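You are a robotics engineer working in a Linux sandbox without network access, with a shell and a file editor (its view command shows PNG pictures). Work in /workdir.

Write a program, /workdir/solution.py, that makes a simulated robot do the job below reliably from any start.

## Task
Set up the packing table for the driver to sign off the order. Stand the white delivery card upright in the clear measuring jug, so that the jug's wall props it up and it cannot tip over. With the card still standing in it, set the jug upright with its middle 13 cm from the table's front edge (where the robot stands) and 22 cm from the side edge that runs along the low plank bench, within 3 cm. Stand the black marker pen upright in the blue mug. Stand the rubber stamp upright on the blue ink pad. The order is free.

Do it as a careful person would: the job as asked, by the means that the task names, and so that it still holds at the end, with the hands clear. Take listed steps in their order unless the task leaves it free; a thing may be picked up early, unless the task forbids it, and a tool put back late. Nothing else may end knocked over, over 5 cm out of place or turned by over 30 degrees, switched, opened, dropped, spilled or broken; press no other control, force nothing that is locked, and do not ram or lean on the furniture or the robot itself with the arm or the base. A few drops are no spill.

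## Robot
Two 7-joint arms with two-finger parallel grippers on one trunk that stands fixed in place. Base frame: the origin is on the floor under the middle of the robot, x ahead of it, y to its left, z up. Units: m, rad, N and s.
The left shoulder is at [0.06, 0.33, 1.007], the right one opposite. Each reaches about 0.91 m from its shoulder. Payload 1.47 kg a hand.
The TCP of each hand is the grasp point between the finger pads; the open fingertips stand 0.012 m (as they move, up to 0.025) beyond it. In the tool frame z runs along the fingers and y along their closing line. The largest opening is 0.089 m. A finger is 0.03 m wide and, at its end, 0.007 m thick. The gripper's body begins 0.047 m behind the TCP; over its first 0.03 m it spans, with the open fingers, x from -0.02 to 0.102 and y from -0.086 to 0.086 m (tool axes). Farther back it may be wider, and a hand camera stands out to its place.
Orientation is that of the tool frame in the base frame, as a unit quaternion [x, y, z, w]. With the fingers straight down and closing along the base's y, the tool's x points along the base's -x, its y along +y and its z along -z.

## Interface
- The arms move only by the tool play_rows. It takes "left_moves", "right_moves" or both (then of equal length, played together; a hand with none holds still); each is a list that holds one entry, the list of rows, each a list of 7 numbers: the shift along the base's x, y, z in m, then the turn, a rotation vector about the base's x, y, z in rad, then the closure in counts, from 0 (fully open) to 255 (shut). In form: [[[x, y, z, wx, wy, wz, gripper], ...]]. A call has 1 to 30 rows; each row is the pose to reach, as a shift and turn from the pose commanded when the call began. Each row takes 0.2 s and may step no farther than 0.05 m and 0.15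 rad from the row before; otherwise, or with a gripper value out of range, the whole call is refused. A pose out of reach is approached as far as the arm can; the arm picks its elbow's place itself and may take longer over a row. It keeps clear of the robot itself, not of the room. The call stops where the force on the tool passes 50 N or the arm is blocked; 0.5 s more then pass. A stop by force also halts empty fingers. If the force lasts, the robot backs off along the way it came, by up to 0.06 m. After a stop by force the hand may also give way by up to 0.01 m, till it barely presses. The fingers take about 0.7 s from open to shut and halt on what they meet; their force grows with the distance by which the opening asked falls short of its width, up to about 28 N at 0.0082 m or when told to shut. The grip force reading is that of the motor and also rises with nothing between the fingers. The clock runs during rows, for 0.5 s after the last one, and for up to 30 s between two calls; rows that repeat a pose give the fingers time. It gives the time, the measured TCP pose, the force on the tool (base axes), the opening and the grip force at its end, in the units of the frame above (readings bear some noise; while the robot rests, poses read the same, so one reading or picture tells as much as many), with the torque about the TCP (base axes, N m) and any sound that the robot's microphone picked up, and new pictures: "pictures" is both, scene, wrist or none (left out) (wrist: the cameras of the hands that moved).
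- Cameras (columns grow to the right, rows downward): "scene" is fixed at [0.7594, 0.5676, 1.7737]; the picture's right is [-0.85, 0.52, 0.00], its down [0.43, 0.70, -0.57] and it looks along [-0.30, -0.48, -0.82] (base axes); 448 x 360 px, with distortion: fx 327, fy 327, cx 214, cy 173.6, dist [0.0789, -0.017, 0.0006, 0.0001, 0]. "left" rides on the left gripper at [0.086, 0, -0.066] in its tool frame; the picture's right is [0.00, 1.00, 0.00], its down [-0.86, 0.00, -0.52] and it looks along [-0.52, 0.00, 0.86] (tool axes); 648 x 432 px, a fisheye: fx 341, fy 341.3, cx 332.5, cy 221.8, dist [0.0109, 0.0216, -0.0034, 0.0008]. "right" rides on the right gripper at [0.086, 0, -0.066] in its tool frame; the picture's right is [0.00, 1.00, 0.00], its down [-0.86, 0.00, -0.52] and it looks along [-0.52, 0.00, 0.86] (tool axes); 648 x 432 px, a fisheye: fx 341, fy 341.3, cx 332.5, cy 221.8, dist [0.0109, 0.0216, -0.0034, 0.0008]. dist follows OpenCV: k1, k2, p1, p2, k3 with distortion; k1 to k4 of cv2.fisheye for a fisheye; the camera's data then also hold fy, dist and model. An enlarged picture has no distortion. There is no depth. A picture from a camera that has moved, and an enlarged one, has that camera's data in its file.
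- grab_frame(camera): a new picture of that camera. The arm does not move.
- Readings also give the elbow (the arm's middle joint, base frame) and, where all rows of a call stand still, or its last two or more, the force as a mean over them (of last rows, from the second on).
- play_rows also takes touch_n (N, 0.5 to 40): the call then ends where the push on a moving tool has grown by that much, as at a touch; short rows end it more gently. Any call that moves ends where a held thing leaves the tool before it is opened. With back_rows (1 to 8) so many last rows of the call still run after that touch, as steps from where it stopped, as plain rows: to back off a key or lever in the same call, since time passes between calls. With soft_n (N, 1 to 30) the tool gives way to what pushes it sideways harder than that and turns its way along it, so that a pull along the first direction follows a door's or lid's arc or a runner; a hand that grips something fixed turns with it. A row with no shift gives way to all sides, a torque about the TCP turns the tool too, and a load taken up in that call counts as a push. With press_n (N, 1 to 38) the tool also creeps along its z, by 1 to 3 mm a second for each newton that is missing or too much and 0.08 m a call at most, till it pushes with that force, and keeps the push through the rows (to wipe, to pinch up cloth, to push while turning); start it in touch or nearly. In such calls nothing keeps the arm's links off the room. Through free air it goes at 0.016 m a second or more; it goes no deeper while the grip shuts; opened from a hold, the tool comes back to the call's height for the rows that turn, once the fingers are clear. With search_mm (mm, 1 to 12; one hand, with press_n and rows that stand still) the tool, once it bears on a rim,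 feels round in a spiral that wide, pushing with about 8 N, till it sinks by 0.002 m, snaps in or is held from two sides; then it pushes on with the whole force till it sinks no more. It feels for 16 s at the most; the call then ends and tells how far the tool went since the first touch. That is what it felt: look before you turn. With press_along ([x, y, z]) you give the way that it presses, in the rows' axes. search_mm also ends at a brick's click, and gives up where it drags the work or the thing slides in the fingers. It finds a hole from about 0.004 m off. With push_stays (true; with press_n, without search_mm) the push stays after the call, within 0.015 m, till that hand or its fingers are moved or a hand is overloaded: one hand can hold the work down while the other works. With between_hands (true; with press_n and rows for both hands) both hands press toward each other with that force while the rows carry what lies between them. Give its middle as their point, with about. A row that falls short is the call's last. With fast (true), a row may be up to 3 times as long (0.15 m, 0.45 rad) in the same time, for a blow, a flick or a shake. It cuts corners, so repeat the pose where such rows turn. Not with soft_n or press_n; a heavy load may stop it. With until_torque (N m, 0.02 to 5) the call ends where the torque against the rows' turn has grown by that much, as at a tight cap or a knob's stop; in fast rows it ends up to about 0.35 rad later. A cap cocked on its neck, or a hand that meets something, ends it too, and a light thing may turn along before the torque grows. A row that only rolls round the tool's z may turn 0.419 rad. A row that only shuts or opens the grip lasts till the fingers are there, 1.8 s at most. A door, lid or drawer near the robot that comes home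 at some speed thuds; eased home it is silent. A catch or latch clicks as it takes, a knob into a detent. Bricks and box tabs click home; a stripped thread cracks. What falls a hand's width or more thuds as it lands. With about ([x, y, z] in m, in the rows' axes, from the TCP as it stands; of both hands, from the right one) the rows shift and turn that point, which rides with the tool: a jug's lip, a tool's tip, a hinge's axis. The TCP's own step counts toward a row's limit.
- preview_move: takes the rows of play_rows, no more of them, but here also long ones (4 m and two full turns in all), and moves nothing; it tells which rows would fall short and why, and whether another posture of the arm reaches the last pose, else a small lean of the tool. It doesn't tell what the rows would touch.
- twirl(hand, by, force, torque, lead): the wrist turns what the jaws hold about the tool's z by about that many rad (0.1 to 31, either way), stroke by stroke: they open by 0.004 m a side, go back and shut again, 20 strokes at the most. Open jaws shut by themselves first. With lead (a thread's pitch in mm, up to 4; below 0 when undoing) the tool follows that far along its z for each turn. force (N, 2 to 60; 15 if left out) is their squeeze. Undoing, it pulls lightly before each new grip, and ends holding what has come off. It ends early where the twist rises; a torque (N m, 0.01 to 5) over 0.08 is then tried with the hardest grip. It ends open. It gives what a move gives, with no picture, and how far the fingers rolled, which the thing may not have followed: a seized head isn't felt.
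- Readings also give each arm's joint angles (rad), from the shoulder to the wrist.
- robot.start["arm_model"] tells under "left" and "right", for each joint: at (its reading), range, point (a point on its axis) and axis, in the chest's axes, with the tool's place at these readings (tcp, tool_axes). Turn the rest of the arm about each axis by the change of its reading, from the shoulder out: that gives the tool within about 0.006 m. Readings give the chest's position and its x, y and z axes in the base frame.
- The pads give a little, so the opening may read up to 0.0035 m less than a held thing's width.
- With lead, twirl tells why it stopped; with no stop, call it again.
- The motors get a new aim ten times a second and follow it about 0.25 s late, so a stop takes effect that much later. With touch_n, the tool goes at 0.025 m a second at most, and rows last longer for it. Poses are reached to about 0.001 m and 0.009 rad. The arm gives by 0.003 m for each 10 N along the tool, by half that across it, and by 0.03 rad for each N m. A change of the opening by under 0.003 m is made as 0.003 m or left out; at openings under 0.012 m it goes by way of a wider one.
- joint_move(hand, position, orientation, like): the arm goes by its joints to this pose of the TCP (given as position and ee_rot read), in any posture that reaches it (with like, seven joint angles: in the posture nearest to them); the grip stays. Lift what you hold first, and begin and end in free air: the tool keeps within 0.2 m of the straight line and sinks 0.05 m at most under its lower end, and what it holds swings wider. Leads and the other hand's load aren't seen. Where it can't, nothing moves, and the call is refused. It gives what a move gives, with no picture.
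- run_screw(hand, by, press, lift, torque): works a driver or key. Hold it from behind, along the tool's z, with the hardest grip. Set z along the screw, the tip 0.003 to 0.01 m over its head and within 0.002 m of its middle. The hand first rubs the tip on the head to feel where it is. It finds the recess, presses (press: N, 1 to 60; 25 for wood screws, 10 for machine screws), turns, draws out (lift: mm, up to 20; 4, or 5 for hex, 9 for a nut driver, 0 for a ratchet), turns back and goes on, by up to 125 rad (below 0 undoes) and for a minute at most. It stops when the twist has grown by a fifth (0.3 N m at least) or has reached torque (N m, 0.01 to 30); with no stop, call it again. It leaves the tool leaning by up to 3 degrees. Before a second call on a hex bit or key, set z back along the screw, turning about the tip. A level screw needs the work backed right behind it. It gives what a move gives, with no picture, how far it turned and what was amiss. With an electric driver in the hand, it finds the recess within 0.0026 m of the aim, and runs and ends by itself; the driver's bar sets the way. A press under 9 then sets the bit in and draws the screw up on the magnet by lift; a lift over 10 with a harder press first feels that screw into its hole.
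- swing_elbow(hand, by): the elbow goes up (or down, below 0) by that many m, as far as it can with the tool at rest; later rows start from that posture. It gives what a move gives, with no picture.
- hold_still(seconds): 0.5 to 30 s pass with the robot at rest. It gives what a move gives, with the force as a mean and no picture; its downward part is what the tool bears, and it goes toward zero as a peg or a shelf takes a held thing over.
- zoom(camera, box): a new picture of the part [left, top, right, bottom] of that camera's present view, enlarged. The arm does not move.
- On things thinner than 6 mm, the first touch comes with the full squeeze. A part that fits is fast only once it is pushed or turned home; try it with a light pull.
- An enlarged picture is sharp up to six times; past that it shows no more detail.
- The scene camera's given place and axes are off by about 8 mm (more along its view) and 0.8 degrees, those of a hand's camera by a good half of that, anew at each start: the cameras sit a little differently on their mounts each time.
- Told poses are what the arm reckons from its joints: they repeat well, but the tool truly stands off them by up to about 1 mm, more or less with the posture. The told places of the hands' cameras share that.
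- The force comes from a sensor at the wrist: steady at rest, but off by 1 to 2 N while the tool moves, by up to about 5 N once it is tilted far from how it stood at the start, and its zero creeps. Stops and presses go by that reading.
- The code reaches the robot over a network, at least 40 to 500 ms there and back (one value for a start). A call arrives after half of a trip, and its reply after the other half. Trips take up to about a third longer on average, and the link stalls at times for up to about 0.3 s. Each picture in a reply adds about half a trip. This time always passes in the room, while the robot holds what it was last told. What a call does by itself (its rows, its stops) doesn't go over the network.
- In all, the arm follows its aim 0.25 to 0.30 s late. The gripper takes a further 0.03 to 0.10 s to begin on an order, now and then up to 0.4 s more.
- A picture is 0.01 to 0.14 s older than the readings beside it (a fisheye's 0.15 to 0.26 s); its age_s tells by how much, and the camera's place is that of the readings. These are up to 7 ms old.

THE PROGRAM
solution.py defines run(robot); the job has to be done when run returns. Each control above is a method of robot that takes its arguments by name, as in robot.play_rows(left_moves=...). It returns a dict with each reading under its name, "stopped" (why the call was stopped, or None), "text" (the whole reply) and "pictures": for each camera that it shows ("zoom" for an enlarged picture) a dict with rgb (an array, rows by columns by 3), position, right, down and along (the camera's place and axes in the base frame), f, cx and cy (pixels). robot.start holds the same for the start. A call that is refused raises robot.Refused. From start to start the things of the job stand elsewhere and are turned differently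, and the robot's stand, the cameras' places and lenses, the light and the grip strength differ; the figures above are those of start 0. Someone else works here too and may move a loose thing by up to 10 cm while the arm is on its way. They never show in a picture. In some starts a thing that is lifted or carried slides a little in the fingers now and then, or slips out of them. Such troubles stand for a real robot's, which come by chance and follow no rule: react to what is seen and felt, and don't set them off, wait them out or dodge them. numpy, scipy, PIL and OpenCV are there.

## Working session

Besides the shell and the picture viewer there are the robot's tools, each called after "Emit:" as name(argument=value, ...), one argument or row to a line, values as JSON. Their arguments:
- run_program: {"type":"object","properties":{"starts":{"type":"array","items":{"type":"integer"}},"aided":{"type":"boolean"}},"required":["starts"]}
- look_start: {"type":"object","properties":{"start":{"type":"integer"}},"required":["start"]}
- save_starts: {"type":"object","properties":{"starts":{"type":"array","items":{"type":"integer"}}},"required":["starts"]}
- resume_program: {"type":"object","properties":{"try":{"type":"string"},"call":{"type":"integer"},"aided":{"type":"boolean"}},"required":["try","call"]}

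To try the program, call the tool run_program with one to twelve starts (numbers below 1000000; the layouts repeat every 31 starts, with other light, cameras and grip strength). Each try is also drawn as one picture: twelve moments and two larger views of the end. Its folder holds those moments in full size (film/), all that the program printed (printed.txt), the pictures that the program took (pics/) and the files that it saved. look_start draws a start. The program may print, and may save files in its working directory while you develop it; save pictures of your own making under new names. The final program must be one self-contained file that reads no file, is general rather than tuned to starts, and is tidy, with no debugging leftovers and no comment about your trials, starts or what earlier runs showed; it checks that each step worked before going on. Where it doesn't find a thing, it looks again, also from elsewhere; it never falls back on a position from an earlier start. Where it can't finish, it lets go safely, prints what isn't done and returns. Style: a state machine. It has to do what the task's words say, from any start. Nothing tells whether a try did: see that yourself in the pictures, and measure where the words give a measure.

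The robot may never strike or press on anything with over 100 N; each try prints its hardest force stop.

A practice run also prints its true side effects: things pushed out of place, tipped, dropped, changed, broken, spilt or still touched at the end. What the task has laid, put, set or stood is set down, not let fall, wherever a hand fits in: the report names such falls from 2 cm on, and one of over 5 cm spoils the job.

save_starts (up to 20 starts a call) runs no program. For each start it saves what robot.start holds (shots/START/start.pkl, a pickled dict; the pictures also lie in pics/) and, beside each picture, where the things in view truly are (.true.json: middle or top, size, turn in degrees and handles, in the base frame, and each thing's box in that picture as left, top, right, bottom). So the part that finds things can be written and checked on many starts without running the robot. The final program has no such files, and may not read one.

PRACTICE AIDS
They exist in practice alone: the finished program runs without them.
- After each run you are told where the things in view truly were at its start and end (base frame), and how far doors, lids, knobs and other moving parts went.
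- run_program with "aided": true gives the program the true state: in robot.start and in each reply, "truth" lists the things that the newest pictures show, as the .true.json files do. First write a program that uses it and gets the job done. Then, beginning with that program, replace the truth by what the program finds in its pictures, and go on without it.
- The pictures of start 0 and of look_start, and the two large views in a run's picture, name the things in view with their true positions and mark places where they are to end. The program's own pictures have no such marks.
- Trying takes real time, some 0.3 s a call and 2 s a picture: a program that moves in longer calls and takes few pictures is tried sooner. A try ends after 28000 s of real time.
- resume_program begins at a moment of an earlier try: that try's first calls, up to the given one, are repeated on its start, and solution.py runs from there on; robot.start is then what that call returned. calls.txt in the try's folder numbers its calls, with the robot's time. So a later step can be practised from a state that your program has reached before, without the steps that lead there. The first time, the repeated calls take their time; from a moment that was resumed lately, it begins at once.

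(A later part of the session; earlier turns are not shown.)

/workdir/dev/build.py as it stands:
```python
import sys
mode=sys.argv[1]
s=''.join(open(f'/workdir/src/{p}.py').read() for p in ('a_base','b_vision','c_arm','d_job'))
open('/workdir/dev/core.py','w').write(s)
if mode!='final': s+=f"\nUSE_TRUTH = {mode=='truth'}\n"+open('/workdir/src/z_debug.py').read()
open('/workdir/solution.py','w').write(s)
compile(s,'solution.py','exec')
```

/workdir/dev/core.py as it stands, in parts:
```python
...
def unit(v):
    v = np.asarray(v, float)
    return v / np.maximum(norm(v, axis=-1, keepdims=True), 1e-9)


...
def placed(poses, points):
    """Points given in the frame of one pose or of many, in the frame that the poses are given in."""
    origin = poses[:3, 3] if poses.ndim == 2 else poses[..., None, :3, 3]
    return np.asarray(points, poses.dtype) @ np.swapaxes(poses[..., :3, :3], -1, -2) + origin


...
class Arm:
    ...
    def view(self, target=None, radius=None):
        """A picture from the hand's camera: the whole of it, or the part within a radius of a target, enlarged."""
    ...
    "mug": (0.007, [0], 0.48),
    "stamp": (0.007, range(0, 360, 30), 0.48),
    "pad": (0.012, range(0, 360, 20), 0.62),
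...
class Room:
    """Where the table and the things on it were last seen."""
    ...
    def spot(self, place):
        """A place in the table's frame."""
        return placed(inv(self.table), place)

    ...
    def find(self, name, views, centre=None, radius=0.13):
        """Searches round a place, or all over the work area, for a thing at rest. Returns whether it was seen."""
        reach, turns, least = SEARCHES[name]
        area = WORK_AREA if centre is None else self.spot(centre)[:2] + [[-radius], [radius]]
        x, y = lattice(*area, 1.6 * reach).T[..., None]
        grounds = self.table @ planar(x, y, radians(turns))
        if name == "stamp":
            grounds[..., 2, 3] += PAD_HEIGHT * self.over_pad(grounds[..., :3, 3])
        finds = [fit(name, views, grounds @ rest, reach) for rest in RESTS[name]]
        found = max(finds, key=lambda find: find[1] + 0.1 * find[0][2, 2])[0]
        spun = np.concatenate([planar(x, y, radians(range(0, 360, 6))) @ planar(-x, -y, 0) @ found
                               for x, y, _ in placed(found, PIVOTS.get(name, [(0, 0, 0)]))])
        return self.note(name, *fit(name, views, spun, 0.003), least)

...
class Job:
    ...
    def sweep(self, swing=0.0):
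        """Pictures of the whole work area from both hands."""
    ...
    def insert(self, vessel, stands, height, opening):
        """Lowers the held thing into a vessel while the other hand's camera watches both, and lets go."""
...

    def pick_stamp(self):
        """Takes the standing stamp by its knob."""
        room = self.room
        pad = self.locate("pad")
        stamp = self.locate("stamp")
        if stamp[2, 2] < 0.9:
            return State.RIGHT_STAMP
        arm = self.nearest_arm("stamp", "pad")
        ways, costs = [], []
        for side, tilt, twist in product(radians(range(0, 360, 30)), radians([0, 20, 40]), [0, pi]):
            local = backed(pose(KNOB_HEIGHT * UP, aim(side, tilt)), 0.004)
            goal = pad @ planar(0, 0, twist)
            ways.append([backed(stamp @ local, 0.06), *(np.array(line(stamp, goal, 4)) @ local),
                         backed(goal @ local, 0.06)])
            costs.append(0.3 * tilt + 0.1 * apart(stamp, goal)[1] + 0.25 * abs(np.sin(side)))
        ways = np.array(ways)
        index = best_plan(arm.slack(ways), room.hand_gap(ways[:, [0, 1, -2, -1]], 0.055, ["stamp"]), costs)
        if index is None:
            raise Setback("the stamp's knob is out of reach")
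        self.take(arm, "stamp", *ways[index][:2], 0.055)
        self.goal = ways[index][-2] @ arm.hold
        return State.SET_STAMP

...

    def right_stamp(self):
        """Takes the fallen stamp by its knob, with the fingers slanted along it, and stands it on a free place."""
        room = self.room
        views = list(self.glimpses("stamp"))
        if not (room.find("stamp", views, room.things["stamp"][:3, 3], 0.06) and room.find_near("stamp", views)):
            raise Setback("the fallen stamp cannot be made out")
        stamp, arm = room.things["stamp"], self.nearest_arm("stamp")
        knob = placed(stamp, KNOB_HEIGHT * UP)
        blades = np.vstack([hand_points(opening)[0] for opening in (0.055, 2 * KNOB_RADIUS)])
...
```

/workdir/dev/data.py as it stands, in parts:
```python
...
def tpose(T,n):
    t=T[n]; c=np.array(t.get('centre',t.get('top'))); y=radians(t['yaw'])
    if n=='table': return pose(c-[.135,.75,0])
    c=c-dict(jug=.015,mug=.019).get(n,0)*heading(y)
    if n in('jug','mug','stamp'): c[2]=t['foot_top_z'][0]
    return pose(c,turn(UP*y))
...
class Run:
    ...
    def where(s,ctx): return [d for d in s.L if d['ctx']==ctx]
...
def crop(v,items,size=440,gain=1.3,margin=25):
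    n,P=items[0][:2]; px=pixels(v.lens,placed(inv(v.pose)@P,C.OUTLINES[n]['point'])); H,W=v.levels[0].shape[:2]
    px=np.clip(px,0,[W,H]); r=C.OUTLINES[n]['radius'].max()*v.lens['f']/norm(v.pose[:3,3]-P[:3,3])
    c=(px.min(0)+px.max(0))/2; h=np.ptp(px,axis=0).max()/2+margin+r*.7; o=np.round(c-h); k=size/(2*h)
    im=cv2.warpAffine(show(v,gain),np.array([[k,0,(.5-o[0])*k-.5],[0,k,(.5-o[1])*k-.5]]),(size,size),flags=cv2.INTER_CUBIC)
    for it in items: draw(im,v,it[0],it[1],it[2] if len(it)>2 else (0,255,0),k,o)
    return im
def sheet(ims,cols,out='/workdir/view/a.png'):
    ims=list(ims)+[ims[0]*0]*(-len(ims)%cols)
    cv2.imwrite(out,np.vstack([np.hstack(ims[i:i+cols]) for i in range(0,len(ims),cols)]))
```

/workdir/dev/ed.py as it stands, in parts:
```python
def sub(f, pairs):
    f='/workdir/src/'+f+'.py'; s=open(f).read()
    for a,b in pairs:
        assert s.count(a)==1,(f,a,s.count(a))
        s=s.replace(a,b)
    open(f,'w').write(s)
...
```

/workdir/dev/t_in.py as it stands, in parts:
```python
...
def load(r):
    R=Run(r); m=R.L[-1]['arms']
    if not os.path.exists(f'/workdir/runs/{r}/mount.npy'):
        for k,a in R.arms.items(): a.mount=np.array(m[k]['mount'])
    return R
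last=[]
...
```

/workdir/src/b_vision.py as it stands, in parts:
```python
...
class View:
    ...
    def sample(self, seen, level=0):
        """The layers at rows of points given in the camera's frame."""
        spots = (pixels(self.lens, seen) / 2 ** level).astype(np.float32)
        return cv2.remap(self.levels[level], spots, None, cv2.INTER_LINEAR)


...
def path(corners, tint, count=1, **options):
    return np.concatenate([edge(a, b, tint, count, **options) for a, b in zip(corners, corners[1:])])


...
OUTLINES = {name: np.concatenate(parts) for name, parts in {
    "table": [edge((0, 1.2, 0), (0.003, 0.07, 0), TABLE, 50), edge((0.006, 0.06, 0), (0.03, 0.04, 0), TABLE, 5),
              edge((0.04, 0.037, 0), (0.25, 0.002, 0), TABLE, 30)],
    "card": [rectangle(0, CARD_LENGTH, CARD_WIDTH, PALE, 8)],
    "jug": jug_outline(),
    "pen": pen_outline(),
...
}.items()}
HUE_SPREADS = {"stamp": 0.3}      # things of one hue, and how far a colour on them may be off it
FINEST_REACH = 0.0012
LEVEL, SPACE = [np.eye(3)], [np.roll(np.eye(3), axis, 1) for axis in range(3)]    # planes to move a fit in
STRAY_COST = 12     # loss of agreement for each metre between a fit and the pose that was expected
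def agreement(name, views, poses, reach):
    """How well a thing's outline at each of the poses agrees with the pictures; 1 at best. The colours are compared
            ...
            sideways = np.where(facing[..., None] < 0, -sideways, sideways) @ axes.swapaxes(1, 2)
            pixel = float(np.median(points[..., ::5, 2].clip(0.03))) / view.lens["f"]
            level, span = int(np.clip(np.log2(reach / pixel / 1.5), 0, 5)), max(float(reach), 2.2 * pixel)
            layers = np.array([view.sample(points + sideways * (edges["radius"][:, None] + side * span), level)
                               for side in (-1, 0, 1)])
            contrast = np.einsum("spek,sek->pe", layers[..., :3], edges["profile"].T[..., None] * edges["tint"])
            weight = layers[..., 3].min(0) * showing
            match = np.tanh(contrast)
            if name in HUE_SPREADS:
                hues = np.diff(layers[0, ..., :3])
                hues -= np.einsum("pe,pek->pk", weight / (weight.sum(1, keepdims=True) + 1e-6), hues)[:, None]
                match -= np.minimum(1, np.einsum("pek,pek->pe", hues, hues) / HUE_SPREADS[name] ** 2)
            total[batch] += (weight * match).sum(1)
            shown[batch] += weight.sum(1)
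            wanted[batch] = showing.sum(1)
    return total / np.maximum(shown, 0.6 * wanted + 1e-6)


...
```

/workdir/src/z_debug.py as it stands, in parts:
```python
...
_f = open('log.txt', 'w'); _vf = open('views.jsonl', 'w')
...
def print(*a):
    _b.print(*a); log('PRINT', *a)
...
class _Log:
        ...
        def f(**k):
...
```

```bash
cd /workdir; cat dev/t_hue.py; echo ------; cat dev/t_hue2.py; echo -----; cat dev/data.py; echo -----; cat dev/raw.py; echo ----; cat /tmp/t.py; ls runs 2>/dev/null | head -100; ls
```

```text
"""true score vs best score elsewhere in single views"""
import sys; sys.path.insert(0,'/workdir/dev')
from t_in import *
n=sys.argv[1]; S=eval(sys.argv[2]); o={}
_f=C.fit
for r in sum((runs(a) for a in sys.argv[3:]),[]):
    R=load(r); room=Room(); room.table=R.table; seen=0
    for d in R.L:
        T=d['truth']; c=d['ctx']
        if T[n].get('tilt',0)>10 or 'sweep' in c: continue
        P=tpose(T,n)
        if n=='pen' and P[2,3]>.84 or n=='card' and P[2,3]>.83: continue
        kind='take' if c.endswith(f'pick_{n}/take') else 'put' if c==f'set_{n}/put' else 'seek' if c.startswith(f'pick_{n}') or n=='card' and c.startswith('slide_card/seek') else None
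        if not kind: continue
        v=R.view(d); p=placed(inv(v.pose),P[:3,3]); vis=p[2]>.97*norm(p)
        for s in S:
            C.HUE_SPREADS.pop(n,0)
            if s: C.HUE_SPREADS[n]=s
            if vis or kind!='seek':
                o.setdefault((kind,s),[]).append(max(_f(n,[v],[P@planar(0,0,a)],.003)[1] for a in(0,pi)))
            if kind=='seek':
                def away(name,views,g,reach,*x):
                    g=np.asarray(g)
                    if g.ndim==4: g=g[norm(g[:,0,:2,3]-P[:2,3],axis=1)>(.11 if n=='stamp' else .14)]
                    return spy(name,views,g,reach,*x)
                ax=v.pose[:3,2]; ctr=v.pose[:3,3]+ax*(.82-v.pose[2,3])/ax[2]
                C.fit=away; room.things={}; room.find(n,[v],ctr); o.setdefault(('fp',s),[]).append(last[1])
for k in sorted(o): print(k,' '.join('%.2f'%x for x in sorted(o[k])))
------
"""shows the best false finds in single views"""
import sys; sys.path.insert(0,'/workdir/dev')
from t_in import *
n=sys.argv[1]; o=[]
for r in sum((runs(a) for a in sys.argv[2:]),[]):
    R=load(r); room=Room(); room.table=R.table
    for d in R.L:
        T=d['truth']; c=d['ctx']
        if 'sweep' in c or 'seek' not in c: continue
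        if not(c.startswith(f'pick_{n}') or n=='card' and c.startswith('slide_card')): continue
        P=tpose(T,n); v=R.view(d)
        def away(name,views,g,reach,*x):
            g=np.asarray(g)
            if g.ndim==4: g=g[norm(g[:,0,:2,3]-P[:2,3],axis=1)>(.11 if n=='stamp' else .14)]
            return spy(name,views,g,reach,*x)
        ax=v.pose[:3,2]; ctr=v.pose[:3,3]+ax*(.82-v.pose[2,3])/ax[2]
        C.fit=away; room.things={}; room.find(n,[v],ctr); im=crop(v,[(n,last[0])],300); cv2.putText(im,'%.2f up %.1f'%(last[1],last[0][2,2]),(4,16),0,.55,(0,255,255),1); o.append((last[1],im))
o.sort(key=lambda x:-x[0]); print(' '.join('%.2f'%x[0] for x in o)); sheet([x[1] for x in o[:15]],5)
-----
import json,glob,cv2,numpy as np,os
def pic(f):
    d=json.load(open(f[:-4]+'.json')); d['rgb']=cv2.imread(f)[...,::-1].copy(); return d
def listing(r):
    r=f'/workdir/runs/{r}'; fs=sorted(f for f in glob.glob(r+'/pics/*.png') if not os.path.basename(f).startswith('000_'))
    L=[json.loads(l) for l in open(r+'/views.jsonl')]
    for d,f in zip(L,fs): d['file']=f
    return L
import core as C
from core import *
np.set_printoptions(precision=4,suppress=True,linewidth=200)
def tpose(T,n):
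    t=T[n]; c=np.array(t.get('centre',t.get('top'))); y=radians(t['yaw'])
    if n=='table': return pose(c-[.135,.75,0])
    c=c-dict(jug=.015,mug=.019).get(n,0)*heading(y)
    if n in('jug','mug','stamp'): c[2]=t['foot_top_z'][0]
    return pose(c,turn(UP*y))
class A: pass
class Run:
    def __init__(s,r):
        s.name=r; s.L=listing(r); s.arms={}
        for k in('left','right'): a=s.arms[k]=A(); a.mount=np.eye(4); a.side=k
        s.arms['left'].other=s.arms['right']; s.arms['right'].other=s.arms['left']
        s.table=tpose(s.L[0]['truth'],'table')
        f=f'/workdir/runs/{r}/mount.npy'
        if os.path.exists(f): s.arms['left'].mount,s.arms['right'].mount=np.load(f)
    def start(s):
        V=[]; P={k:pic(f'/workdir/runs/{s.name}/pics/000_{k}.png') for k in s.arms}
        for k,a in s.arms.items():
            p=P[k]; a.width=OPEN; a.pose=pose(p['position'],np.column_stack([p['right'],p['down'],p['along']]))@inv(pose(CAMERA_PLACE,turn([0,-CAMERA_PITCH,0])@turn(UP*pi/2)))
        return [View(P[k],a) for k,a in s.arms.items()]
    def view(s,d):
        for k,a in s.arms.items():
            x=d['arms'][k]; a.pose=np.array(x['pose']); a.width=x['width']; a.load=x['load']; a.hold=None if x['hold'] is None else np.array(x['hold'])
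        return View(pic(d['file']),s.arms[d['side']])
    def where(s,ctx): return [d for d in s.L if d['ctx']==ctx]
    def sweep(s): return [s.view(d) for d in s.L[:6]]
def runs(pat='*'): return sorted((os.path.basename(os.path.dirname(f)) for f in glob.glob(f'/workdir/runs/{pat}/views.jsonl') if os.path.getsize(f)),key=lambda r:(r[:3],int(r.split('start')[1])))
def show(v,gain=1.0):
    im=(np.exp(v.levels[0][...,:3])-10); im=im*gain*(.55+.45*v.levels[0][...,3:]); return np.ascontiguousarray((255*np.clip(im/255,0,1)**.7).astype(np.uint8)[...,::-1])
def draw(im,v,name,P,col=(0,255,0),k=1.0,o=(0,0)):
    E=C.OUTLINES[name]; L=inv(v.pose)@P; pts=placed(L,E['point']); s=unit(np.cross(pts@L[:3,:3],E['along'])); f=(s*E['outward']).sum(1); s=np.where(f[:,None]<0,-s,s)@L[:3,:3].T
    px=(pixels(v.lens,pts+s*E['radius'][:,None])+.5-o)*k-.5
    for p,ok in zip(px,np.abs(f)>=E['corner']):
        if ok and np.abs(p).max()<1e4: cv2.circle(im,tuple((p*16).astype(int)),20,col,-1,cv2.LINE_AA,4)
def crop(v,items,size=440,gain=1.3,margin=25):
    n,P=items[0][:2]; px=pixels(v.lens,placed(inv(v.pose)@P,C.OUTLINES[n]['point'])); H,W=v.levels[0].shape[:2]
    px=np.clip(px,0,[W,H]); r=C.OUTLINES[n]['radius'].max()*v.lens['f']/norm(v.pose[:3,3]-P[:3,3])
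    c=(px.min(0)+px.max(0))/2; h=np.ptp(px,axis=0).max()/2+margin+r*.7; o=np.round(c-h); k=size/(2*h)
    im=cv2.warpAffine(show(v,gain),np.array([[k,0,(.5-o[0])*k-.5],[0,k,(.5-o[1])*k-.5]]),(size,size),flags=cv2.INTER_CUBIC)
    for it in items: draw(im,v,it[0],it[1],it[2] if len(it)>2 else (0,255,0),k,o)
    return im
def sheet(ims,cols,out='/workdir/view/a.png'):
    ims=list(ims)+[ims[0]*0]*(-len(ims)%cols)
    cv2.imwrite(out,np.vstack([np.hstack(ims[i:i+cols]) for i in range(0,len(ims),cols)]))
-----
"""loader for unaided runs"""
import sys; sys.path.insert(0,'/workdir/dev')
from data import *
import fake
EYE=pose(CAMERA_PLACE,turn([0,-CAMERA_PITCH,0])@turn(UP*pi/2))
class Raw:
    def __init__(s,r):
        s.r=r; s.W=fake.load(int(r.split('start')[1])%31)[1]; s.table=s.W['table']; s.arms={}
        for k in('left','right'): a=s.arms[k]=A(); a.mount=np.eye(4); a.side=k; a.pose=pose([0,0,5]); a.width=OPEN
        s.arms['left'].other=s.arms['right']; s.arms['right'].other=s.arms['left']
        s.files=sorted(f for f in glob.glob(f'/workdir/runs/{r}/pics/*.png') if 'scene' not in f)
        f=f'/workdir/runs/{r}/mount.npy'
        if not os.path.exists(f):
            V=[s.view(x) for x in s.files[:8]]; calibrate(V,s.table); calibrate(V,s.table); np.save(f,[s.arms['left'].mount,s.arms['right'].mount])
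        s.arms['left'].mount,s.arms['right'].mount=np.load(f)
    def view(s,f,side=None,width=OPEN):
        if isinstance(f,int): f=glob.glob(f'/workdir/runs/{s.r}/pics/{f:03d}_*.png')[0]
        p=pic(f); side=side or ('left' if 'left' in f else 'right'); a=s.arms[side]; a.other.pose=pose([0,0,5]); a.width=width
        a.pose=pose(p['position'],np.column_stack([p['right'],p['down'],p['along']]))@inv(EYE)
        if 'zoom' in f: a.pose=pose([0,0,5])
        return View(p,a)
----
import sys; sys.path.insert(0,'/workdir/dev')
from raw import *
R=Raw('028_start29'); room=Room(); room.table=R.table; ims=[]
v=R.view(109,'left'); 
_f=C.fit
def spy(*a,**k):
    r=_f(*a,**k); print('  fit',r[0][:3,3],'up %.2f s %.2f'%(r[0][2,2],r[1])); spy.last=r; return r
C.fit=spy
print(R.W['stamp'][:3,3]); room.find('stamp',[v],R.W['stamp'][:3,3]); P=spy.last[0]
ims.append(crop(v,[('stamp',P)],500))
Q=C.fit('stamp',[v],[R.W['stamp']],.003)[0]; ims.append(crop(v,[('stamp',Q)],500))
v=R.view(113,'left',.055); room.find_near('stamp',[v]); ims.append(crop(v,[('stamp',spy.last[0])],500))
sheet(ims,3)
003_start1
004_start1
005_start1
006_start0
006_start2
006_start3
006_start4
006_start5
006_start6
007_start4
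008_start2
009_start10
009_start11
009_start12
009_start7
009_start8
009_start9
010_start3
010_start9
011_start13
011_start14
011_start15
011_start16
012_start13
012_start14
013_start14
014_start13
015_start14
016_start14
017_start14
018_start13
019_start17
019_start18
019_start19
019_start20
020_start17
020_start2
020_start20
021_start21
021_start22
021_start23
021_start24
021_start25
021_start26
021_start27
021_start28
022_start28
023_start28
024_start28
025_start28
026_start28
027_start28
028_start124
028_start125
028_start126
028_start127
028_start29
028_start30
dev
pics
runs
shots
solution.py
src
start0
view
```

```bash
cd /workdir; cat dev/t_in.py; cat > dev/t_hue3.py <<'EOF'
"""inside hue of true stamps and of false finds"""
import sys; sys.path.insert(0,'/workdir/dev')
from t_in import *
n='stamp'; _f=C.fit
def hue(v,P):
    E=C.OUTLINES[n]; L=inv(v.pose)@P; pts=placed(L,E['point']); s=unit(np.cross(pts@L[:3,:3],E['along'])); f=(s*E['outward']).sum(1); s=np.where(f[:,None]<0,-s,s)@L[:3,:3].T
    lay=v.sample((pts+s*(E['radius'][:,None]-.0012))[None])[0]; ok=(np.abs(f)>=E['corner'])&(lay[:,3]>.9)
    if ok.sum()<3: return 'none'
    h=np.diff(lay[ok,:3]); return 'G-R %.2f B-G %.2f  sd %.2f %.2f  G %.2f n %d'%(*np.median(h,0),*h.std(0),np.median(lay[ok,1]),ok.sum())
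C.HUE_SPREADS.clear()
for r in sum((runs(a) for a in sys.argv[1:]),[]):
    R=load(r); room=Room(); room.table=R.table
    for d in R.L:
        T=d['truth']; c=d['ctx']
        if T[n].get('tilt',0)>10 or 'sweep' in c: continue
        P=tpose(T,n)
        kind='take' if c.endswith(f'pick_{n}/take') else 'put' if c==f'set_{n}/put' else 'seek' if c.startswith(f'pick_{n}') else None
        if not kind: continue
        v=R.view(d); p=placed(inv(v.pose),P[:3,3]); vis=p[2]>.97*norm(p)
        if vis or kind!='seek':
            Q,s=_f(n,[v],[P],.003); print(r,kind,'%.2f'%s,hue(v,Q))
EOF
export OMP_NUM_THREADS=1; python3 dev/build.py debug; timeout 550 python3 dev/t_hue3.py '010*' '019*' '020*' '021*'
```

```text
import sys,time; sys.path.insert(0,'/workdir/dev')
from data import *
def load(r):
    R=Run(r); m=R.L[-1]['arms']
    if not os.path.exists(f'/workdir/runs/{r}/mount.npy'):
        for k,a in R.arms.items(): a.mount=np.array(m[k]['mount'])
    return R
last=[]
_fit=C.fit
def spy(*a,**k):
    r=_fit(*a,**k); last[:]=r; return r
C.fit=spy
if __name__=='__main__':
  ims=[]
  for r in runs(sys.argv[1]):
    R=load(r); room=Room(); room.table=R.table; o={}
    for d in R.L:
        T=d['truth']
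        for n in ('card','pen'):
            ve=STANDS[n][0]; V=tpose(T,ve); v=None
            if any(a['load'] for a in d['arms'].values()): continue
            v=R.view(d); s=placed(inv(v.pose),V[:3,3]+.07*UP)
            if s[2]<.85*norm(s) or 'sweep' in d['ctx']: continue
            px=pixels(v.lens,s); H,W=v.levels[0].shape[:2]
            if not(.3*W<px[0]<.7*W and .3*H<px[1]<.7*H): continue
            inside=T[n]['centre'][2]>.86; room.things[ve]=V; room.find_inside(n,[v])
            o.setdefault((n,inside),[]).append('%.2f'%last[1]+('(%.0f)'%(1e3*norm(last[0][:3,3]-T[n]['centre'])) if inside else ''))
            if n=='pen' and (inside and last[1]<.62 or not inside and last[1]>.36): ims.append(crop(v,[('mug',V),('pen',last[0],(0,0,255))],300))
    print(r,{k[0]+str(int(k[1])):' '.join(x) for k,x in sorted(o.items())},flush=True)
  sheet(ims[:12],4)
010_start3 seek 0.85 G-R -0.21 B-G -0.37  sd 0.02 0.04  G 4.31 n 36
010_start3 take 0.76 G-R -0.20 B-G -0.37  sd 0.02 0.04  G 4.13 n 40
010_start3 put 0.64 G-R -0.21 B-G -0.35  sd 0.04 0.10  G 4.38 n 32
010_start9 seek 0.76 G-R -0.20 B-G -0.39  sd 0.02 0.03  G 4.78 n 36
010_start9 take 0.61 G-R -0.20 B-G -0.36  sd 0.06 0.09  G 4.52 n 40
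010_start9 put 0.68 G-R -0.21 B-G -0.37  sd 0.04 0.09  G 4.54 n 35
019_start17 take 0.52 G-R -0.23 B-G -0.42  sd 0.04 0.06  G 4.16 n 40
019_start17 seek 0.71 G-R -0.24 B-G -0.45  sd 0.03 0.04  G 4.79 n 36
019_start17 take 0.48 G-R -0.24 B-G -0.44  sd 0.04 0.06  G 4.13 n 40
019_start17 put 0.69 G-R -0.25 B-G -0.44  sd 0.04 0.06  G 4.64 n 34
019_start17 seek 0.74 G-R -0.24 B-G -0.45  sd 0.02 0.03  G 4.84 n 36
019_start17 take 0.63 G-R -0.23 B-G -0.46  sd 0.05 0.12  G 4.04 n 40
019_start17 put 0.71 G-R -0.24 B-G -0.41  sd 0.06 0.12  G 4.08 n 34
019_start18 take 0.69 G-R -0.23 B-G -0.41  sd 0.03 0.04  G 4.36 n 40
019_start18 seek 0.73 G-R -0.22 B-G -0.41  sd 0.02 0.04  G 4.79 n 36
019_start18 take 0.57 G-R -0.20 B-G -0.37  sd 0.10 0.14  G 4.37 n 40
019_start18 put 0.60 G-R -0.24 B-G -0.39  sd 0.03 0.08  G 4.38 n 33
019_start19 take 0.82 G-R -0.24 B-G -0.44  sd 0.02 0.04  G 4.60 n 40
019_start20 take 0.85 G-R -0.23 B-G -0.41  sd 0.02 0.05  G 4.38 n 40
019_start20 seek 0.74 G-R -0.23 B-G -0.42  sd 0.02 0.04  G 4.84 n 36
019_start20 take 0.73 G-R -0.23 B-G -0.39  sd 0.05 0.07  G 4.33 n 40
019_start20 put 0.71 G-R -0.23 B-G -0.39  sd 0.04 0.08  G 4.32 n 34
020_start2 seek 0.72 G-R -0.28 B-G -0.42  sd 0.02 0.03  G 4.67 n 36
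020_start2 take 0.68 G-R -0.29 B-G -0.45  sd 0.06 0.08  G 4.32 n 40
020_start2 put 0.66 G-R -0.29 B-G -0.40  sd 0.03 0.07  G 4.43 n 34
020_start17 seek 0.80 G-R -0.24 B-G -0.44  sd 0.02 0.03  G 4.89 n 36
020_start17 take 0.54 G-R -0.26 B-G -0.46  sd 0.05 0.08  G 3.94 n 40
020_start17 put 0.73 G-R -0.24 B-G -0.41  sd 0.06 0.14  G 4.10 n 34
020_start20 seek 0.75 G-R -0.22 B-G -0.41  sd 0.02 0.03  G 4.82 n 40
020_start20 take 0.83 G-R -0.22 B-G -0.41  sd 0.02 0.05  G 4.37 n 40
020_start20 put 0.68 G-R -0.23 B-G -0.39  sd 0.03 0.10  G 4.48 n 33
021_start21 seek 0.85 G-R -0.22 B-G -0.40  sd 0.02 0.04  G 4.65 n 36
021_start21 take 0.64 G-R -0.23 B-G -0.40  sd 0.04 0.06  G 4.44 n 40
021_start21 put 0.63 G-R -0.24 B-G -0.37  sd 0.07 0.12  G 4.62 n 33
021_start22 seek 0.86 G-R -0.24 B-G -0.42  sd 0.02 0.04  G 4.51 n 36
021_start22 take 0.69 G-R -0.22 B-G -0.38  sd 0.02 0.06  G 4.44 n 40
021_start22 put 0.72 G-R -0.23 B-G -0.39  sd 0.06 0.13  G 4.45 n 27
021_start23 seek 0.77 G-R -0.24 B-G -0.46  sd 0.02 0.04  G 4.42 n 36
021_start23 take 0.77 G-R -0.24 B-G -0.46  sd 0.04 0.09  G 4.08 n 40
021_start23 put 0.73 G-R -0.25 B-G -0.45  sd 0.06 0.10  G 4.28 n 34
021_start24 seek 0.81 G-R -0.23 B-G -0.38  sd 0.01 0.04  G 4.56 n 36
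021_start24 take 0.74 G-R -0.21 B-G -0.37  sd 0.02 0.04  G 4.49 n 40
021_start24 put 0.56 G-R -0.20 B-G -0.35  sd 0.08 0.16  G 4.35 n 26
021_start25 seek 0.82 G-R -0.22 B-G -0.42  sd 0.02 0.03  G 4.46 n 36
021_start25 take 0.81 G-R -0.22 B-G -0.41  sd 0.02 0.03  G 4.44 n 40
021_start25 put 0.77 G-R -0.22 B-G -0.38  sd 0.03 0.07  G 4.43 n 34
021_start26 seek 0.79 G-R -0.29 B-G -0.48  sd 0.01 0.04  G 4.49 n 36
021_start26 take 0.70 G-R -0.27 B-G -0.41  sd 0.09 0.14  G 4.07 n 40
021_start26 put 0.53 G-R -0.29 B-G -0.44  sd 0.08 0.15  G 4.28 n 30
021_start27 seek 0.83 G-R -0.27 B-G -0.42  sd 0.02 0.04  G 4.58 n 36
021_start27 take 0.68 G-R -0.23 B-G -0.35  sd 0.08 0.13  G 4.30 n 39
021_start27 put 0.68 G-R -0.22 B-G -0.30  sd 0.10 0.16  G 4.42 n 29
021_start28 seek 0.77 G-R -0.27 B-G -0.45  sd 0.02 0.04  G 4.69 n 36
021_start28 take 0.81 G-R -0.27 B-G -0.45  sd 0.03 0.05  G 4.33 n 40
021_start28 put 0.67 G-R -0.28 B-G -0.45  sd 0.04 0.06  G 4.50 n 34
```

```bash
cd /workdir; cat dev/ed.py; python3 - <<'EOF'
import sys; sys.path.insert(0,'dev')
from ed import *
sub('b_vision',[('''HUE_SPREADS = {"stamp": 0.3}      # things of one hue, and how far a colour on them may be off it
''','''HUES = {"stamp": (-0.24, -0.41)}      # things of one hue: the logarithms of green over red and of blue over green
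'''),
('''            if name in HUE_SPREADS:
                hues = np.diff(layers[0, ..., :3])
                hues -= np.einsum("pe,pek->pk", weight / (weight.sum(1, keepdims=True) + 1e-6), hues)[:, None]
                match -= np.minimum(1, np.einsum("pek,pek->pe", hues, hues) / HUE_SPREADS[name] ** 2)
''','''            if name in HUES:
                match = np.minimum(match, np.interp(norm(np.diff(layers[0, ..., :3]) - HUES[name], axis=-1), *GATE))
'''),
('FINEST_REACH = 0.0012\n','GATE = (0.15, 0.3), (1, 0)\nFINEST_REACH = 0.0012\n')])
EOF
python3 dev/build.py debug
sed -i 's/            C.HUE_SPREADS.pop(n,0)/            C.HUES.pop(n,0)/; s/            if s: C.HUE_SPREADS\[n\]=s/            if s: C.HUES[n]=(-.24,-.41); C.GATE=s,(1,0)/' dev/t_hue.py
export OMP_NUM_THREADS=1; (timeout 550 python3 dev/t_hue.py stamp "[(.15,.3),(.12,.22)]" '010*' '019*' '020*' '021*' > /tmp/o1.txt &) ; python3 /tmp/t.py; sleep 100; cat /tmp/o1.txt
```

```text
def sub(f, pairs):
    f='/workdir/src/'+f+'.py'; s=open(f).read()
    for a,b in pairs:
        assert s.count(a)==1,(f,a,s.count(a))
        s=s.replace(a,b)
    open(f,'w').write(s)
def between(f,a,b):
    s=open('/workdir/src/'+f+'.py').read(); i=s.index(a); return s[i:s.index(b,i)]
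[0.72  0.361 0.82 ]
  fit [0.7186 0.3592 0.82  ] up 1.00 s 0.70
  fit [0.7829 0.3642 0.836 ] up 0.00 s 0.37
  fit [0.7011 0.3671 0.854 ] up -0.29 s 0.49
  fit [0.7187 0.3592 0.82  ] up 1.00 s 0.70
  fit [0.7195 0.3588 0.82  ] up 1.00 s 0.70
  fit [0.7188 0.3593 0.82  ] up 1.00 s 0.00
('fp', (0.12, 0.22)) 0.11 0.14 0.14 0.16 0.16 0.16 0.16 0.17 0.17 0.18 0.19 0.19 0.20 0.20 0.20 0.21 0.22 0.22 0.23 0.23 0.24 0.25 0.25 0.26 0.26 0.27 0.27 0.27 0.28 0.28 0.30 0.30 0.35 0.41
('fp', (0.15, 0.3)) 0.19 0.20 0.20 0.21 0.22 0.22 0.23 0.23 0.24 0.24 0.25 0.25 0.25 0.26 0.26 0.27 0.27 0.28 0.28 0.28 0.28 0.30 0.30 0.30 0.32 0.32 0.32 0.33 0.33 0.34 0.35 0.37 0.40 0.41
('put', (0.12, 0.22)) 0.38 0.45 0.50 0.60 0.60 0.61 0.63 0.63 0.63 0.63 0.64 0.65 0.65 0.66 0.67 0.68 0.75
('put', (0.15, 0.3)) 0.46 0.51 0.51 0.58 0.64 0.65 0.66 0.66 0.66 0.67 0.67 0.67 0.67 0.68 0.69 0.70 0.76
('seek', (0.12, 0.22)) 0.71 0.72 0.73 0.74 0.74 0.75 0.76 0.77 0.77 0.79 0.80 0.81 0.82 0.83 0.83 0.85 0.86
('seek', (0.15, 0.3)) 0.71 0.72 0.73 0.74 0.74 0.75 0.76 0.77 0.77 0.79 0.80 0.81 0.82 0.83 0.85 0.85 0.86
('take', (0.12, 0.22)) 0.48 0.50 0.52 0.52 0.53 0.54 0.60 0.61 0.63 0.65 0.68 0.69 0.70 0.73 0.74 0.74 0.81 0.81 0.82 0.83 0.85
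('take', (0.15, 0.3)) 0.48 0.52 0.54 0.54 0.54 0.60 0.62 0.63 0.66 0.67 0.69 0.69 0.72 0.74 0.76 0.76 0.81 0.81 0.82 0.83 0.85
```

```bash
cd /workdir; ls dev; cat > dev/t_st.py <<'EOF'
"""stamp: sweep, lying, on pad"""
import sys; sys.path.insert(0,'/workdir/dev')
from t_in import *
import itertools
n='stamp'
for r in sum((runs(a) for a in sys.argv[1:]),[]):
    R=load(r); room=Room(); room.table=R.table; o=[]
    T=R.L[0]['truth']; V=R.sweep(); ok=room.find(n,V); o.append('sweep %.2f(%.0f)'%(last[1],1e3*norm(last[0][:3,3]-tpose(T,n)[:3,3])))
    for c,g in itertools.groupby(R.L,key=lambda d:d['ctx']):
        g=list(g); T=g[-1]['truth']
        if c.startswith('right_stamp') and len(g)==3 or c.startswith('pick_stamp') and T[n].get('tilt',0)>10 and 'seek' in c:
            ctr=np.array(T[n]['centre'])
            for V in ([[R.view(d) for d in g]] if c.startswith('right') else [[R.view(g[-1])]]):
                room.things={}; room.find(n,V,ctr,.06 if len(V)>1 else .13); o.append('lying%d %.2f(%.0f up %.1f)'%(len(V),last[1],1e3*norm(placed(last[0],[0,0,.039])-ctr),last[0][2,2]))
        if c.endswith('holds') or c.endswith('holds/glimpses'):
            if len(g)==3 and norm(np.array(T[n]['centre'][:2])-tpose(T,'pad')[:2,3])<.03:
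                V=[R.view(d) for d in g]; p=placed(inv(V[0].pose),np.array(T[n]['centre']))
                if p[2]<.97*norm(p): continue
                room.things={'pad':tpose(T,'pad')}; room.find(n,V,tpose(T,'pad')[:3,3],.06); o.append('onpad %.2f(%.0f)'%(last[1],1e3*norm(placed(last[0],[0,0,.039])-T[n]['centre'])))
    print(r,' '.join(o),flush=True)
EOF
export OMP_NUM_THREADS=1; (timeout 560 python3 dev/t_st.py '010*' '019*' '020*' > /tmp/o1.txt 2>&1 &) ; timeout 560 python3 dev/t_st.py '021*'; cat /tmp/o1.txt
```

```text
build.py
core.py
data.py
ed.py
ex1.py
fake.py
final_v1.py
final_v2.py
h.sh
h_carry.py
h_right.py
kin.py
mont.py
raw.py
src_v1
src_v2
sum.py
summ.py
t_cal.py
t_close.py
t_edge.py
t_find.py
t_fp.py
t_hue.py
t_hue2.py
t_hue3.py
t_in.py
t_jug.py
t_more.py
t_near.py
t_neg.py
t_ov.py
t_pen.py
t_per.py
t_top.py
021_start21 sweep 0.82(3) onpad 0.38(2) onpad 0.36(2)
021_start22 sweep 0.83(3) onpad 0.33(4) onpad 0.36(3)
021_start23 sweep 0.79(2) onpad 0.39(1) onpad 0.41(0)
021_start24 sweep 0.75(4) onpad 0.46(2) onpad 0.47(3)
021_start25 sweep 0.82(3) onpad 0.45(2) onpad 0.48(2)
021_start26 sweep 0.78(2) onpad 0.41(2) onpad 0.44(1)
021_start27 sweep 0.78(3) onpad 0.33(3) onpad 0.36(3)
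021_start28 sweep 0.77(4) onpad 0.46(2) onpad 0.45(2)
010_start3 sweep 0.83(4)
010_start9 sweep 0.78(3)
019_start17 sweep 0.80(3)
019_start18 sweep 0.72(1)
019_start19 sweep 0.76(5) lying1 0.00(863 up 1.0) lying1 0.00(863 up 1.0) lying1 0.00(863 up 1.0)
019_start20 sweep 0.71(1)
020_start2 sweep 0.79(3) lying1 0.90(1 up 0.0) lying3 0.81(1 up 0.0) onpad 0.45(2) onpad 0.43(3)
020_start17 sweep 0.80(3) lying1 0.92(3 up 0.0) lying3 0.83(2 up 0.0) onpad 0.44(2) onpad 0.45(2)
020_start20 sweep 0.71(1) onpad 0.38(1) onpad 0.39(1)
```

```bash
cd /workdir; cat > /tmp/t2.py <<'EOF'
import sys; sys.path.insert(0,'/workdir/dev')
from t_in import *
import itertools
n='stamp'; ims=[]
for r in ['021_start22','021_start27']:
    R=load(r); room=Room(); room.table=R.table
    for c,g in itertools.groupby(R.L,key=lambda d:d['ctx']):
        g=list(g); T=g[-1]['truth']
        if c.endswith('holds') and len(g)==3 and norm(np.array(T[n]['centre'][:2])-tpose(T,'pad')[:2,3])<.03:
            V=[R.view(d) for d in g]; p=placed(inv(V[0].pose),np.array(T[n]['centre']))
            if p[2]<.97*norm(p): continue
            room.things={'pad':tpose(T,'pad')}; room.find(n,V,tpose(T,'pad')[:3,3],.06); P=last[0]
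            H=C.HUES.pop(n); print(r,last[1],agreement(n,V,P[None],.0012),[agreement(n,[v],P[None],.0012) for v in V]); C.HUES[n]=H
            for v in V:
                E=C.OUTLINES[n]; L=inv(v.pose)@P; pts=placed(L,E['point']); s=unit(np.cross(pts@L[:3,:3],E['along'])); f=(s*E['outward']).sum(1); s=np.where(f[:,None]<0,-s,s)@L[:3,:3].T
                for k in (.0012,.0024):
                    lay=v.sample((pts+s*(E['radius'][:,None]-k))[None])[0]; ok=(np.abs(f)>=E['corner'])&(lay[:,3]>.9)
                    print(k,' '.join('%.0f'%x for x in 100*norm(np.diff(lay[ok,:3])-H,axis=1)))
                ims.append(crop(v,[(n,P)],400))
            break
sheet(ims,3)
EOF
export OMP_NUM_THREADS=1; python3 /tmp/t2.py
```

```text
021_start22 0.3277207801113397 [0.5904] [array([0.6675]), array([0.3588]), array([0.7448])]
0.0012 55 54 58 64 54 55 18 5 5 5 10 5 7 7 2 2 29 15 16 21 60 8 88 50 1 2 1 1 3 24 21 3 2 4 4 11 2 3 30 27
0.0024 34 52 57 66 52 53 13 1 9 3 7 6 8 6 3 2 30 27 26 27 46 4 67 29 1 6 3 6 6 44 33 3 6 17 4 20 4 7 50 4
0.0012 78 17 5 10 12 16 34 15 12 12 11 18 2 5 9 3 109 109 108 103 12 4 107 75 53 2 1 5 2 5 5 20 36 10 0 6 1 1 18 5
0.0024 72 24 2 2 2 3 30 2 4 2 1 9 2 6 12 3 99 101 107 101 3 2 101 47 64 10 1 0 5 5 3 1 48 20 3 1 1 5 2 2
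0.0012 41 52 63 58 51 52 71 65 4 9 52 51 7 4 2 17 77 66 67 67 7 21 74 61 12 4 3 3 43 54 8 18 19 14 1 7 2 2 50 56
0.0024 27 51 66 72 52 51 29 17 2 15 10 10 5 2 2 18 42 30 30 31 5 17 46 31 3 3 7 9 54 54 13 6 6 20 1 3 8 5 64 65
021_start27 0.3344003317209087 [0.5922] [array([0.4351]), array([0.7833]), array([0.5582])]
0.0012 4 70 13 105 105 105 41 23 7 2 3 29 50 36 26 28 2 3 10 54 97 108 16 2 34 11 15 3 14 5 27 13 16 3 16 5 25 57 3 16
0.0024 11 65 6 75 95 104 6 2 2 3 5 30 15 8 5 18 3 4 10 58 55 106 3 4 50 7 30 3 30 5 56 6 30 3 37 6 27 68 2 31
0.0012 31 34 41 52 63 80 6 23 13 4 3 14 67 59 54 57 5 6 20 41 55 12 26 20 4 12 7 3 7 4 7 4 4 6 6 3 27 46 2 4
0.0024 24 27 30 33 39 48 6 9 2 4 5 16 44 39 35 40 5 6 4 6 46 5 15 8 6 23 17 5 5 4 5 4 3 4 4 5 42 13 4 10
0.0012 68 42 6 78 77 74 47 46 56 43 41 17 40 20 15 17 8 7 12 38 40 82 16 2 5 11 5 6 24 3 9 28 6 4 34 5 8 21 12 5
0.0024 30 34 6 77 86 85 46 42 35 25 16 10 26 11 16 22 9 7 5 13 31 83 25 4 14 4 14 5 40 4 9 42 17 4 51 5 7 33 3 15
```

View /workdir/view/a.png

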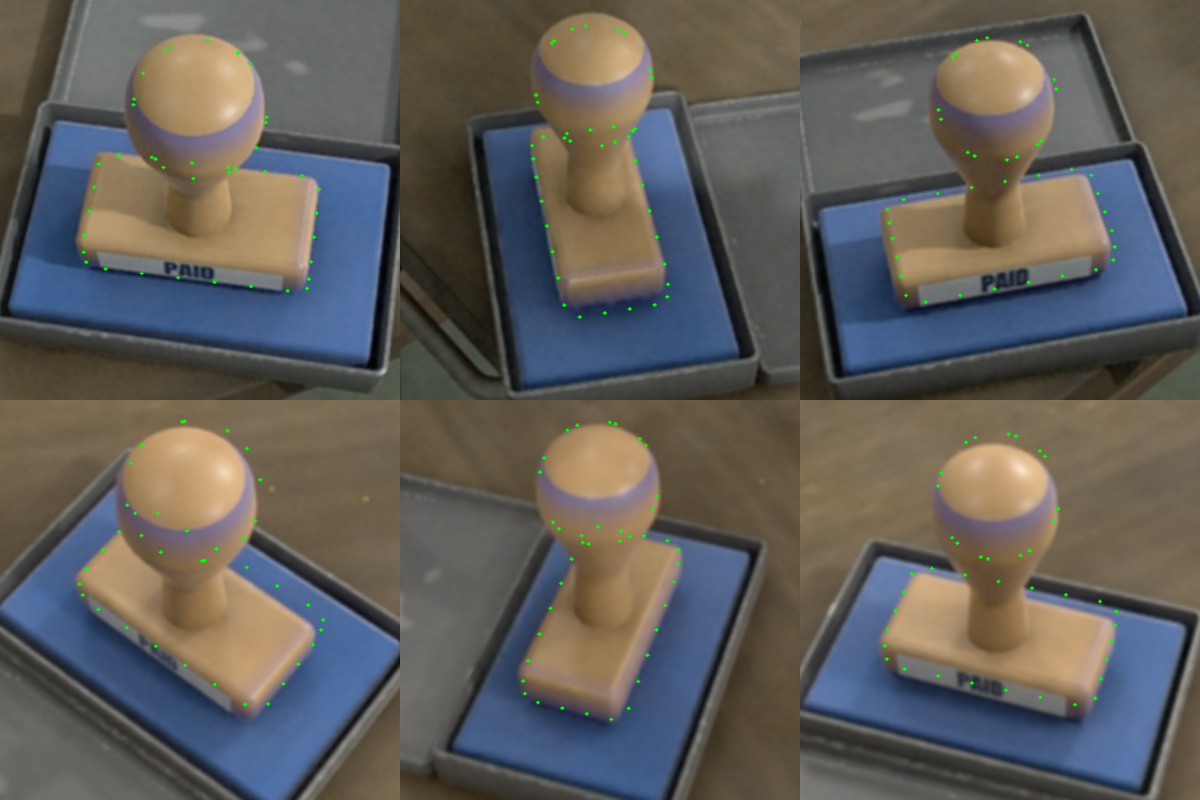

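```bash
cd /workdir; python3 - <<'EOF'
import sys; sys.path.insert(0,'dev')
from ed import *
sub('b_vision',[
('''                match = np.minimum(match, np.interp(norm(np.diff(layers[0, ..., :3]) - HUES[name], axis=-1), *GATE))
''','''                alike = norm(np.diff(layers[0, ..., :3]) - HUES[name], axis=-1) < GATE[0]
                match *= np.minimum(1, (alike * weight).sum(1) / (GATE[1] * weight.sum(1) + 1e-6))[:, None]
'''),
('GATE = (0.15, 0.3), (1, 0)\n','GATE = 0.2, 0.55\n')])
EOF
python3 dev/build.py debug
sed -i 's/C.GATE=s,(1,0)/C.GATE=s/' dev/t_hue.py
export OMP_NUM_THREADS=1; (timeout 550 python3 dev/t_hue.py stamp "[(.2,.55),(.15,.5),(.2,.65)]" '010*' '019*' '020*' '021*' > /tmp/o1.txt &) ; python3 /tmp/t.py; timeout 500 python3 dev/t_st.py '021*' '020*'; cat /tmp/o1.txt
```

```text
[0.72  0.361 0.82 ]
  fit [0.7186 0.3592 0.82  ] up 1.00 s 0.70
  fit [0.8093 0.2224 0.836 ] up 0.00 s 0.48
  fit [0.7011 0.3671 0.854 ] up -0.29 s 0.49
  fit [0.7187 0.3592 0.82  ] up 1.00 s 0.70
  fit [0.7195 0.3588 0.82  ] up 1.00 s 0.70
  fit [0.7186 0.3593 0.82  ] up 1.00 s 0.00
021_start21 sweep 0.82(3) onpad 0.72(1) onpad 0.70(1)
021_start22 sweep 0.83(3) onpad 0.57(4) onpad 0.63(3)
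021_start23 sweep 0.78(3) onpad 0.71(0) onpad 0.73(1)
021_start24 sweep 0.74(4) onpad 0.73(3) onpad 0.73(3)
021_start25 sweep 0.82(3) onpad 0.78(1) onpad 0.80(2)
021_start26 sweep 0.78(2) onpad 0.69(2) onpad 0.72(1)
021_start27 sweep 0.78(3) onpad 0.61(2) onpad 0.63(2)
021_start28 sweep 0.78(4) onpad 0.74(2) onpad 0.74(2)
020_start2 sweep 0.80(2) lying1 0.90(1 up 0.0) lying3 0.89(1 up 0.0) onpad 0.67(1) onpad 0.64(2)
020_start17 sweep 0.80(3) lying1 0.92(3 up 0.0) lying3 0.88(2 up 0.0) onpad 0.78(2) onpad 0.79(1)
020_start20 sweep 0.76(1) onpad 0.69(1) onpad 0.67(1)
('fp', (0.15, 0.5)) 0.04 0.05 0.13 0.13 0.15 0.16 0.18 0.19 0.20 0.21 0.22 0.23 0.25 0.25 0.28 0.30 0.30 0.30 0.31 0.33 0.34 0.34 0.35 0.36 0.37 0.39 0.40 0.40 0.42 0.42 0.43 0.44 0.46 0.48
('fp', (0.2, 0.55)) 0.22 0.25 0.26 0.26 0.28 0.28 0.29 0.31 0.32 0.33 0.34 0.35 0.35 0.35 0.36 0.37 0.37 0.38 0.38 0.39 0.39 0.40 0.40 0.40 0.41 0.41 0.42 0.42 0.43 0.43 0.44 0.44 0.48 0.48
('fp', (0.2, 0.65)) 0.16 0.22 0.24 0.25 0.26 0.27 0.28 0.28 0.29 0.30 0.32 0.33 0.34 0.34 0.34 0.34 0.35 0.35 0.35 0.37 0.37 0.38 0.38 0.39 0.40 0.40 0.40 0.41 0.41 0.42 0.43 0.43 0.43 0.48
('put', (0.15, 0.5)) 0.53 0.56 0.60 0.63 0.64 0.66 0.67 0.68 0.68 0.68 0.69 0.71 0.71 0.72 0.73 0.73 0.77
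('put', (0.2, 0.55)) 0.53 0.56 0.60 0.63 0.64 0.66 0.67 0.68 0.68 0.68 0.69 0.71 0.71 0.72 0.73 0.73 0.77
('put', (0.2, 0.65)) 0.53 0.56 0.60 0.63 0.64 0.66 0.67 0.68 0.68 0.68 0.69 0.71 0.71 0.72 0.73 0.73 0.77
('seek', (0.15, 0.5)) 0.71 0.72 0.73 0.74 0.74 0.75 0.76 0.77 0.77 0.79 0.80 0.81 0.82 0.83 0.85 0.85 0.86
('seek', (0.2, 0.55)) 0.71 0.72 0.73 0.74 0.74 0.75 0.76 0.77 0.77 0.79 0.80 0.81 0.82 0.83 0.85 0.85 0.86
('seek', (0.2, 0.65)) 0.71 0.72 0.73 0.74 0.74 0.75 0.76 0.77 0.77 0.79 0.80 0.81 0.82 0.83 0.85 0.85 0.86
('take', (0.15, 0.5)) 0.48 0.52 0.54 0.57 0.61 0.63 0.64 0.68 0.68 0.69 0.69 0.70 0.73 0.74 0.76 0.77 0.81 0.81 0.82 0.83 0.85
('take', (0.2, 0.55)) 0.48 0.52 0.54 0.57 0.61 0.63 0.64 0.68 0.68 0.69 0.69 0.70 0.73 0.74 0.76 0.77 0.81 0.81 0.82 0.83 0.85
('take', (0.2, 0.65)) 0.48 0.52 0.54 0.57 0.61 0.63 0.64 0.68 0.68 0.69 0.69 0.70 0.73 0.74 0.76 0.77 0.81 0.81 0.82 0.83 0.85
```

```bash
cd /workdir; python3 - <<'EOF'
import sys; sys.path.insert(0,'dev')
from ed import *
sub('b_vision',[
('''                alike = norm(np.diff(layers[0, ..., :3]) - HUES[name], axis=-1) < GATE[0]
                match *= np.minimum(1, (alike * weight).sum(1) / (GATE[1] * weight.sum(1) + 1e-6))[:, None]
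''','''                alike = norm(np.diff(layers[0, ..., :3]) - HUES[name], axis=-1) < 0.2
                match *= np.minimum(1, (alike * weight).sum(1) / (0.55 * weight.sum(1) + 1e-6))[:, None]
'''),
('GATE = 0.2, 0.55\n',''),
('''HUES = {"stamp": (-0.24, -0.41)}      # things of one hue: the logarithms of green over red and of blue over green
''','''# The hue that most of a thing's outline has to show on its inside: the logarithms of green / red and blue / green.
HUES = {"stamp": (-0.24, -0.41)}
''')])
sub('d_job',[('range(0, 360, 30), 0.48),','range(0, 360, 30), 0.52),'),
('''self.spot(centre)[:2] + [[-radius], [radius]]
''','''np.maximum(0, self.spot(centre)[:2] + [[-radius], [radius]])
''')])
EOF
python3 dev/build.py debug
export OMP_NUM_THREADS=1; sed -i "s#sheet(\[x\[1\] for x in o\[:15\]\],5)#sheet([x[1] for x in o[:10]],5,f'/workdir/view/fp_{n}.png')#" dev/t_hue2.py
(timeout 560 python3 dev/t_hue2.py pen '010*' '02[01]*' > /tmp/o1.txt 2>&1 &) ; timeout 560 python3 dev/t_hue2.py card '010*' '021*'; sleep 5; cat /tmp/o1.txt
```

```text
0.44 0.34 0.33 0.33 0.32 0.31 0.31 0.29 0.29 0.28 0.28 0.28 0.27 0.27 0.26 0.26 0.24 0.21 0.21 0.20 0.20 0.19 0.18 0.18 0.16 0.16
0.60 0.50 0.48 0.47 0.46 0.44 0.43 0.38 0.37 0.35 0.35 0.31 0.29 0.28 0.23 0.20
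```

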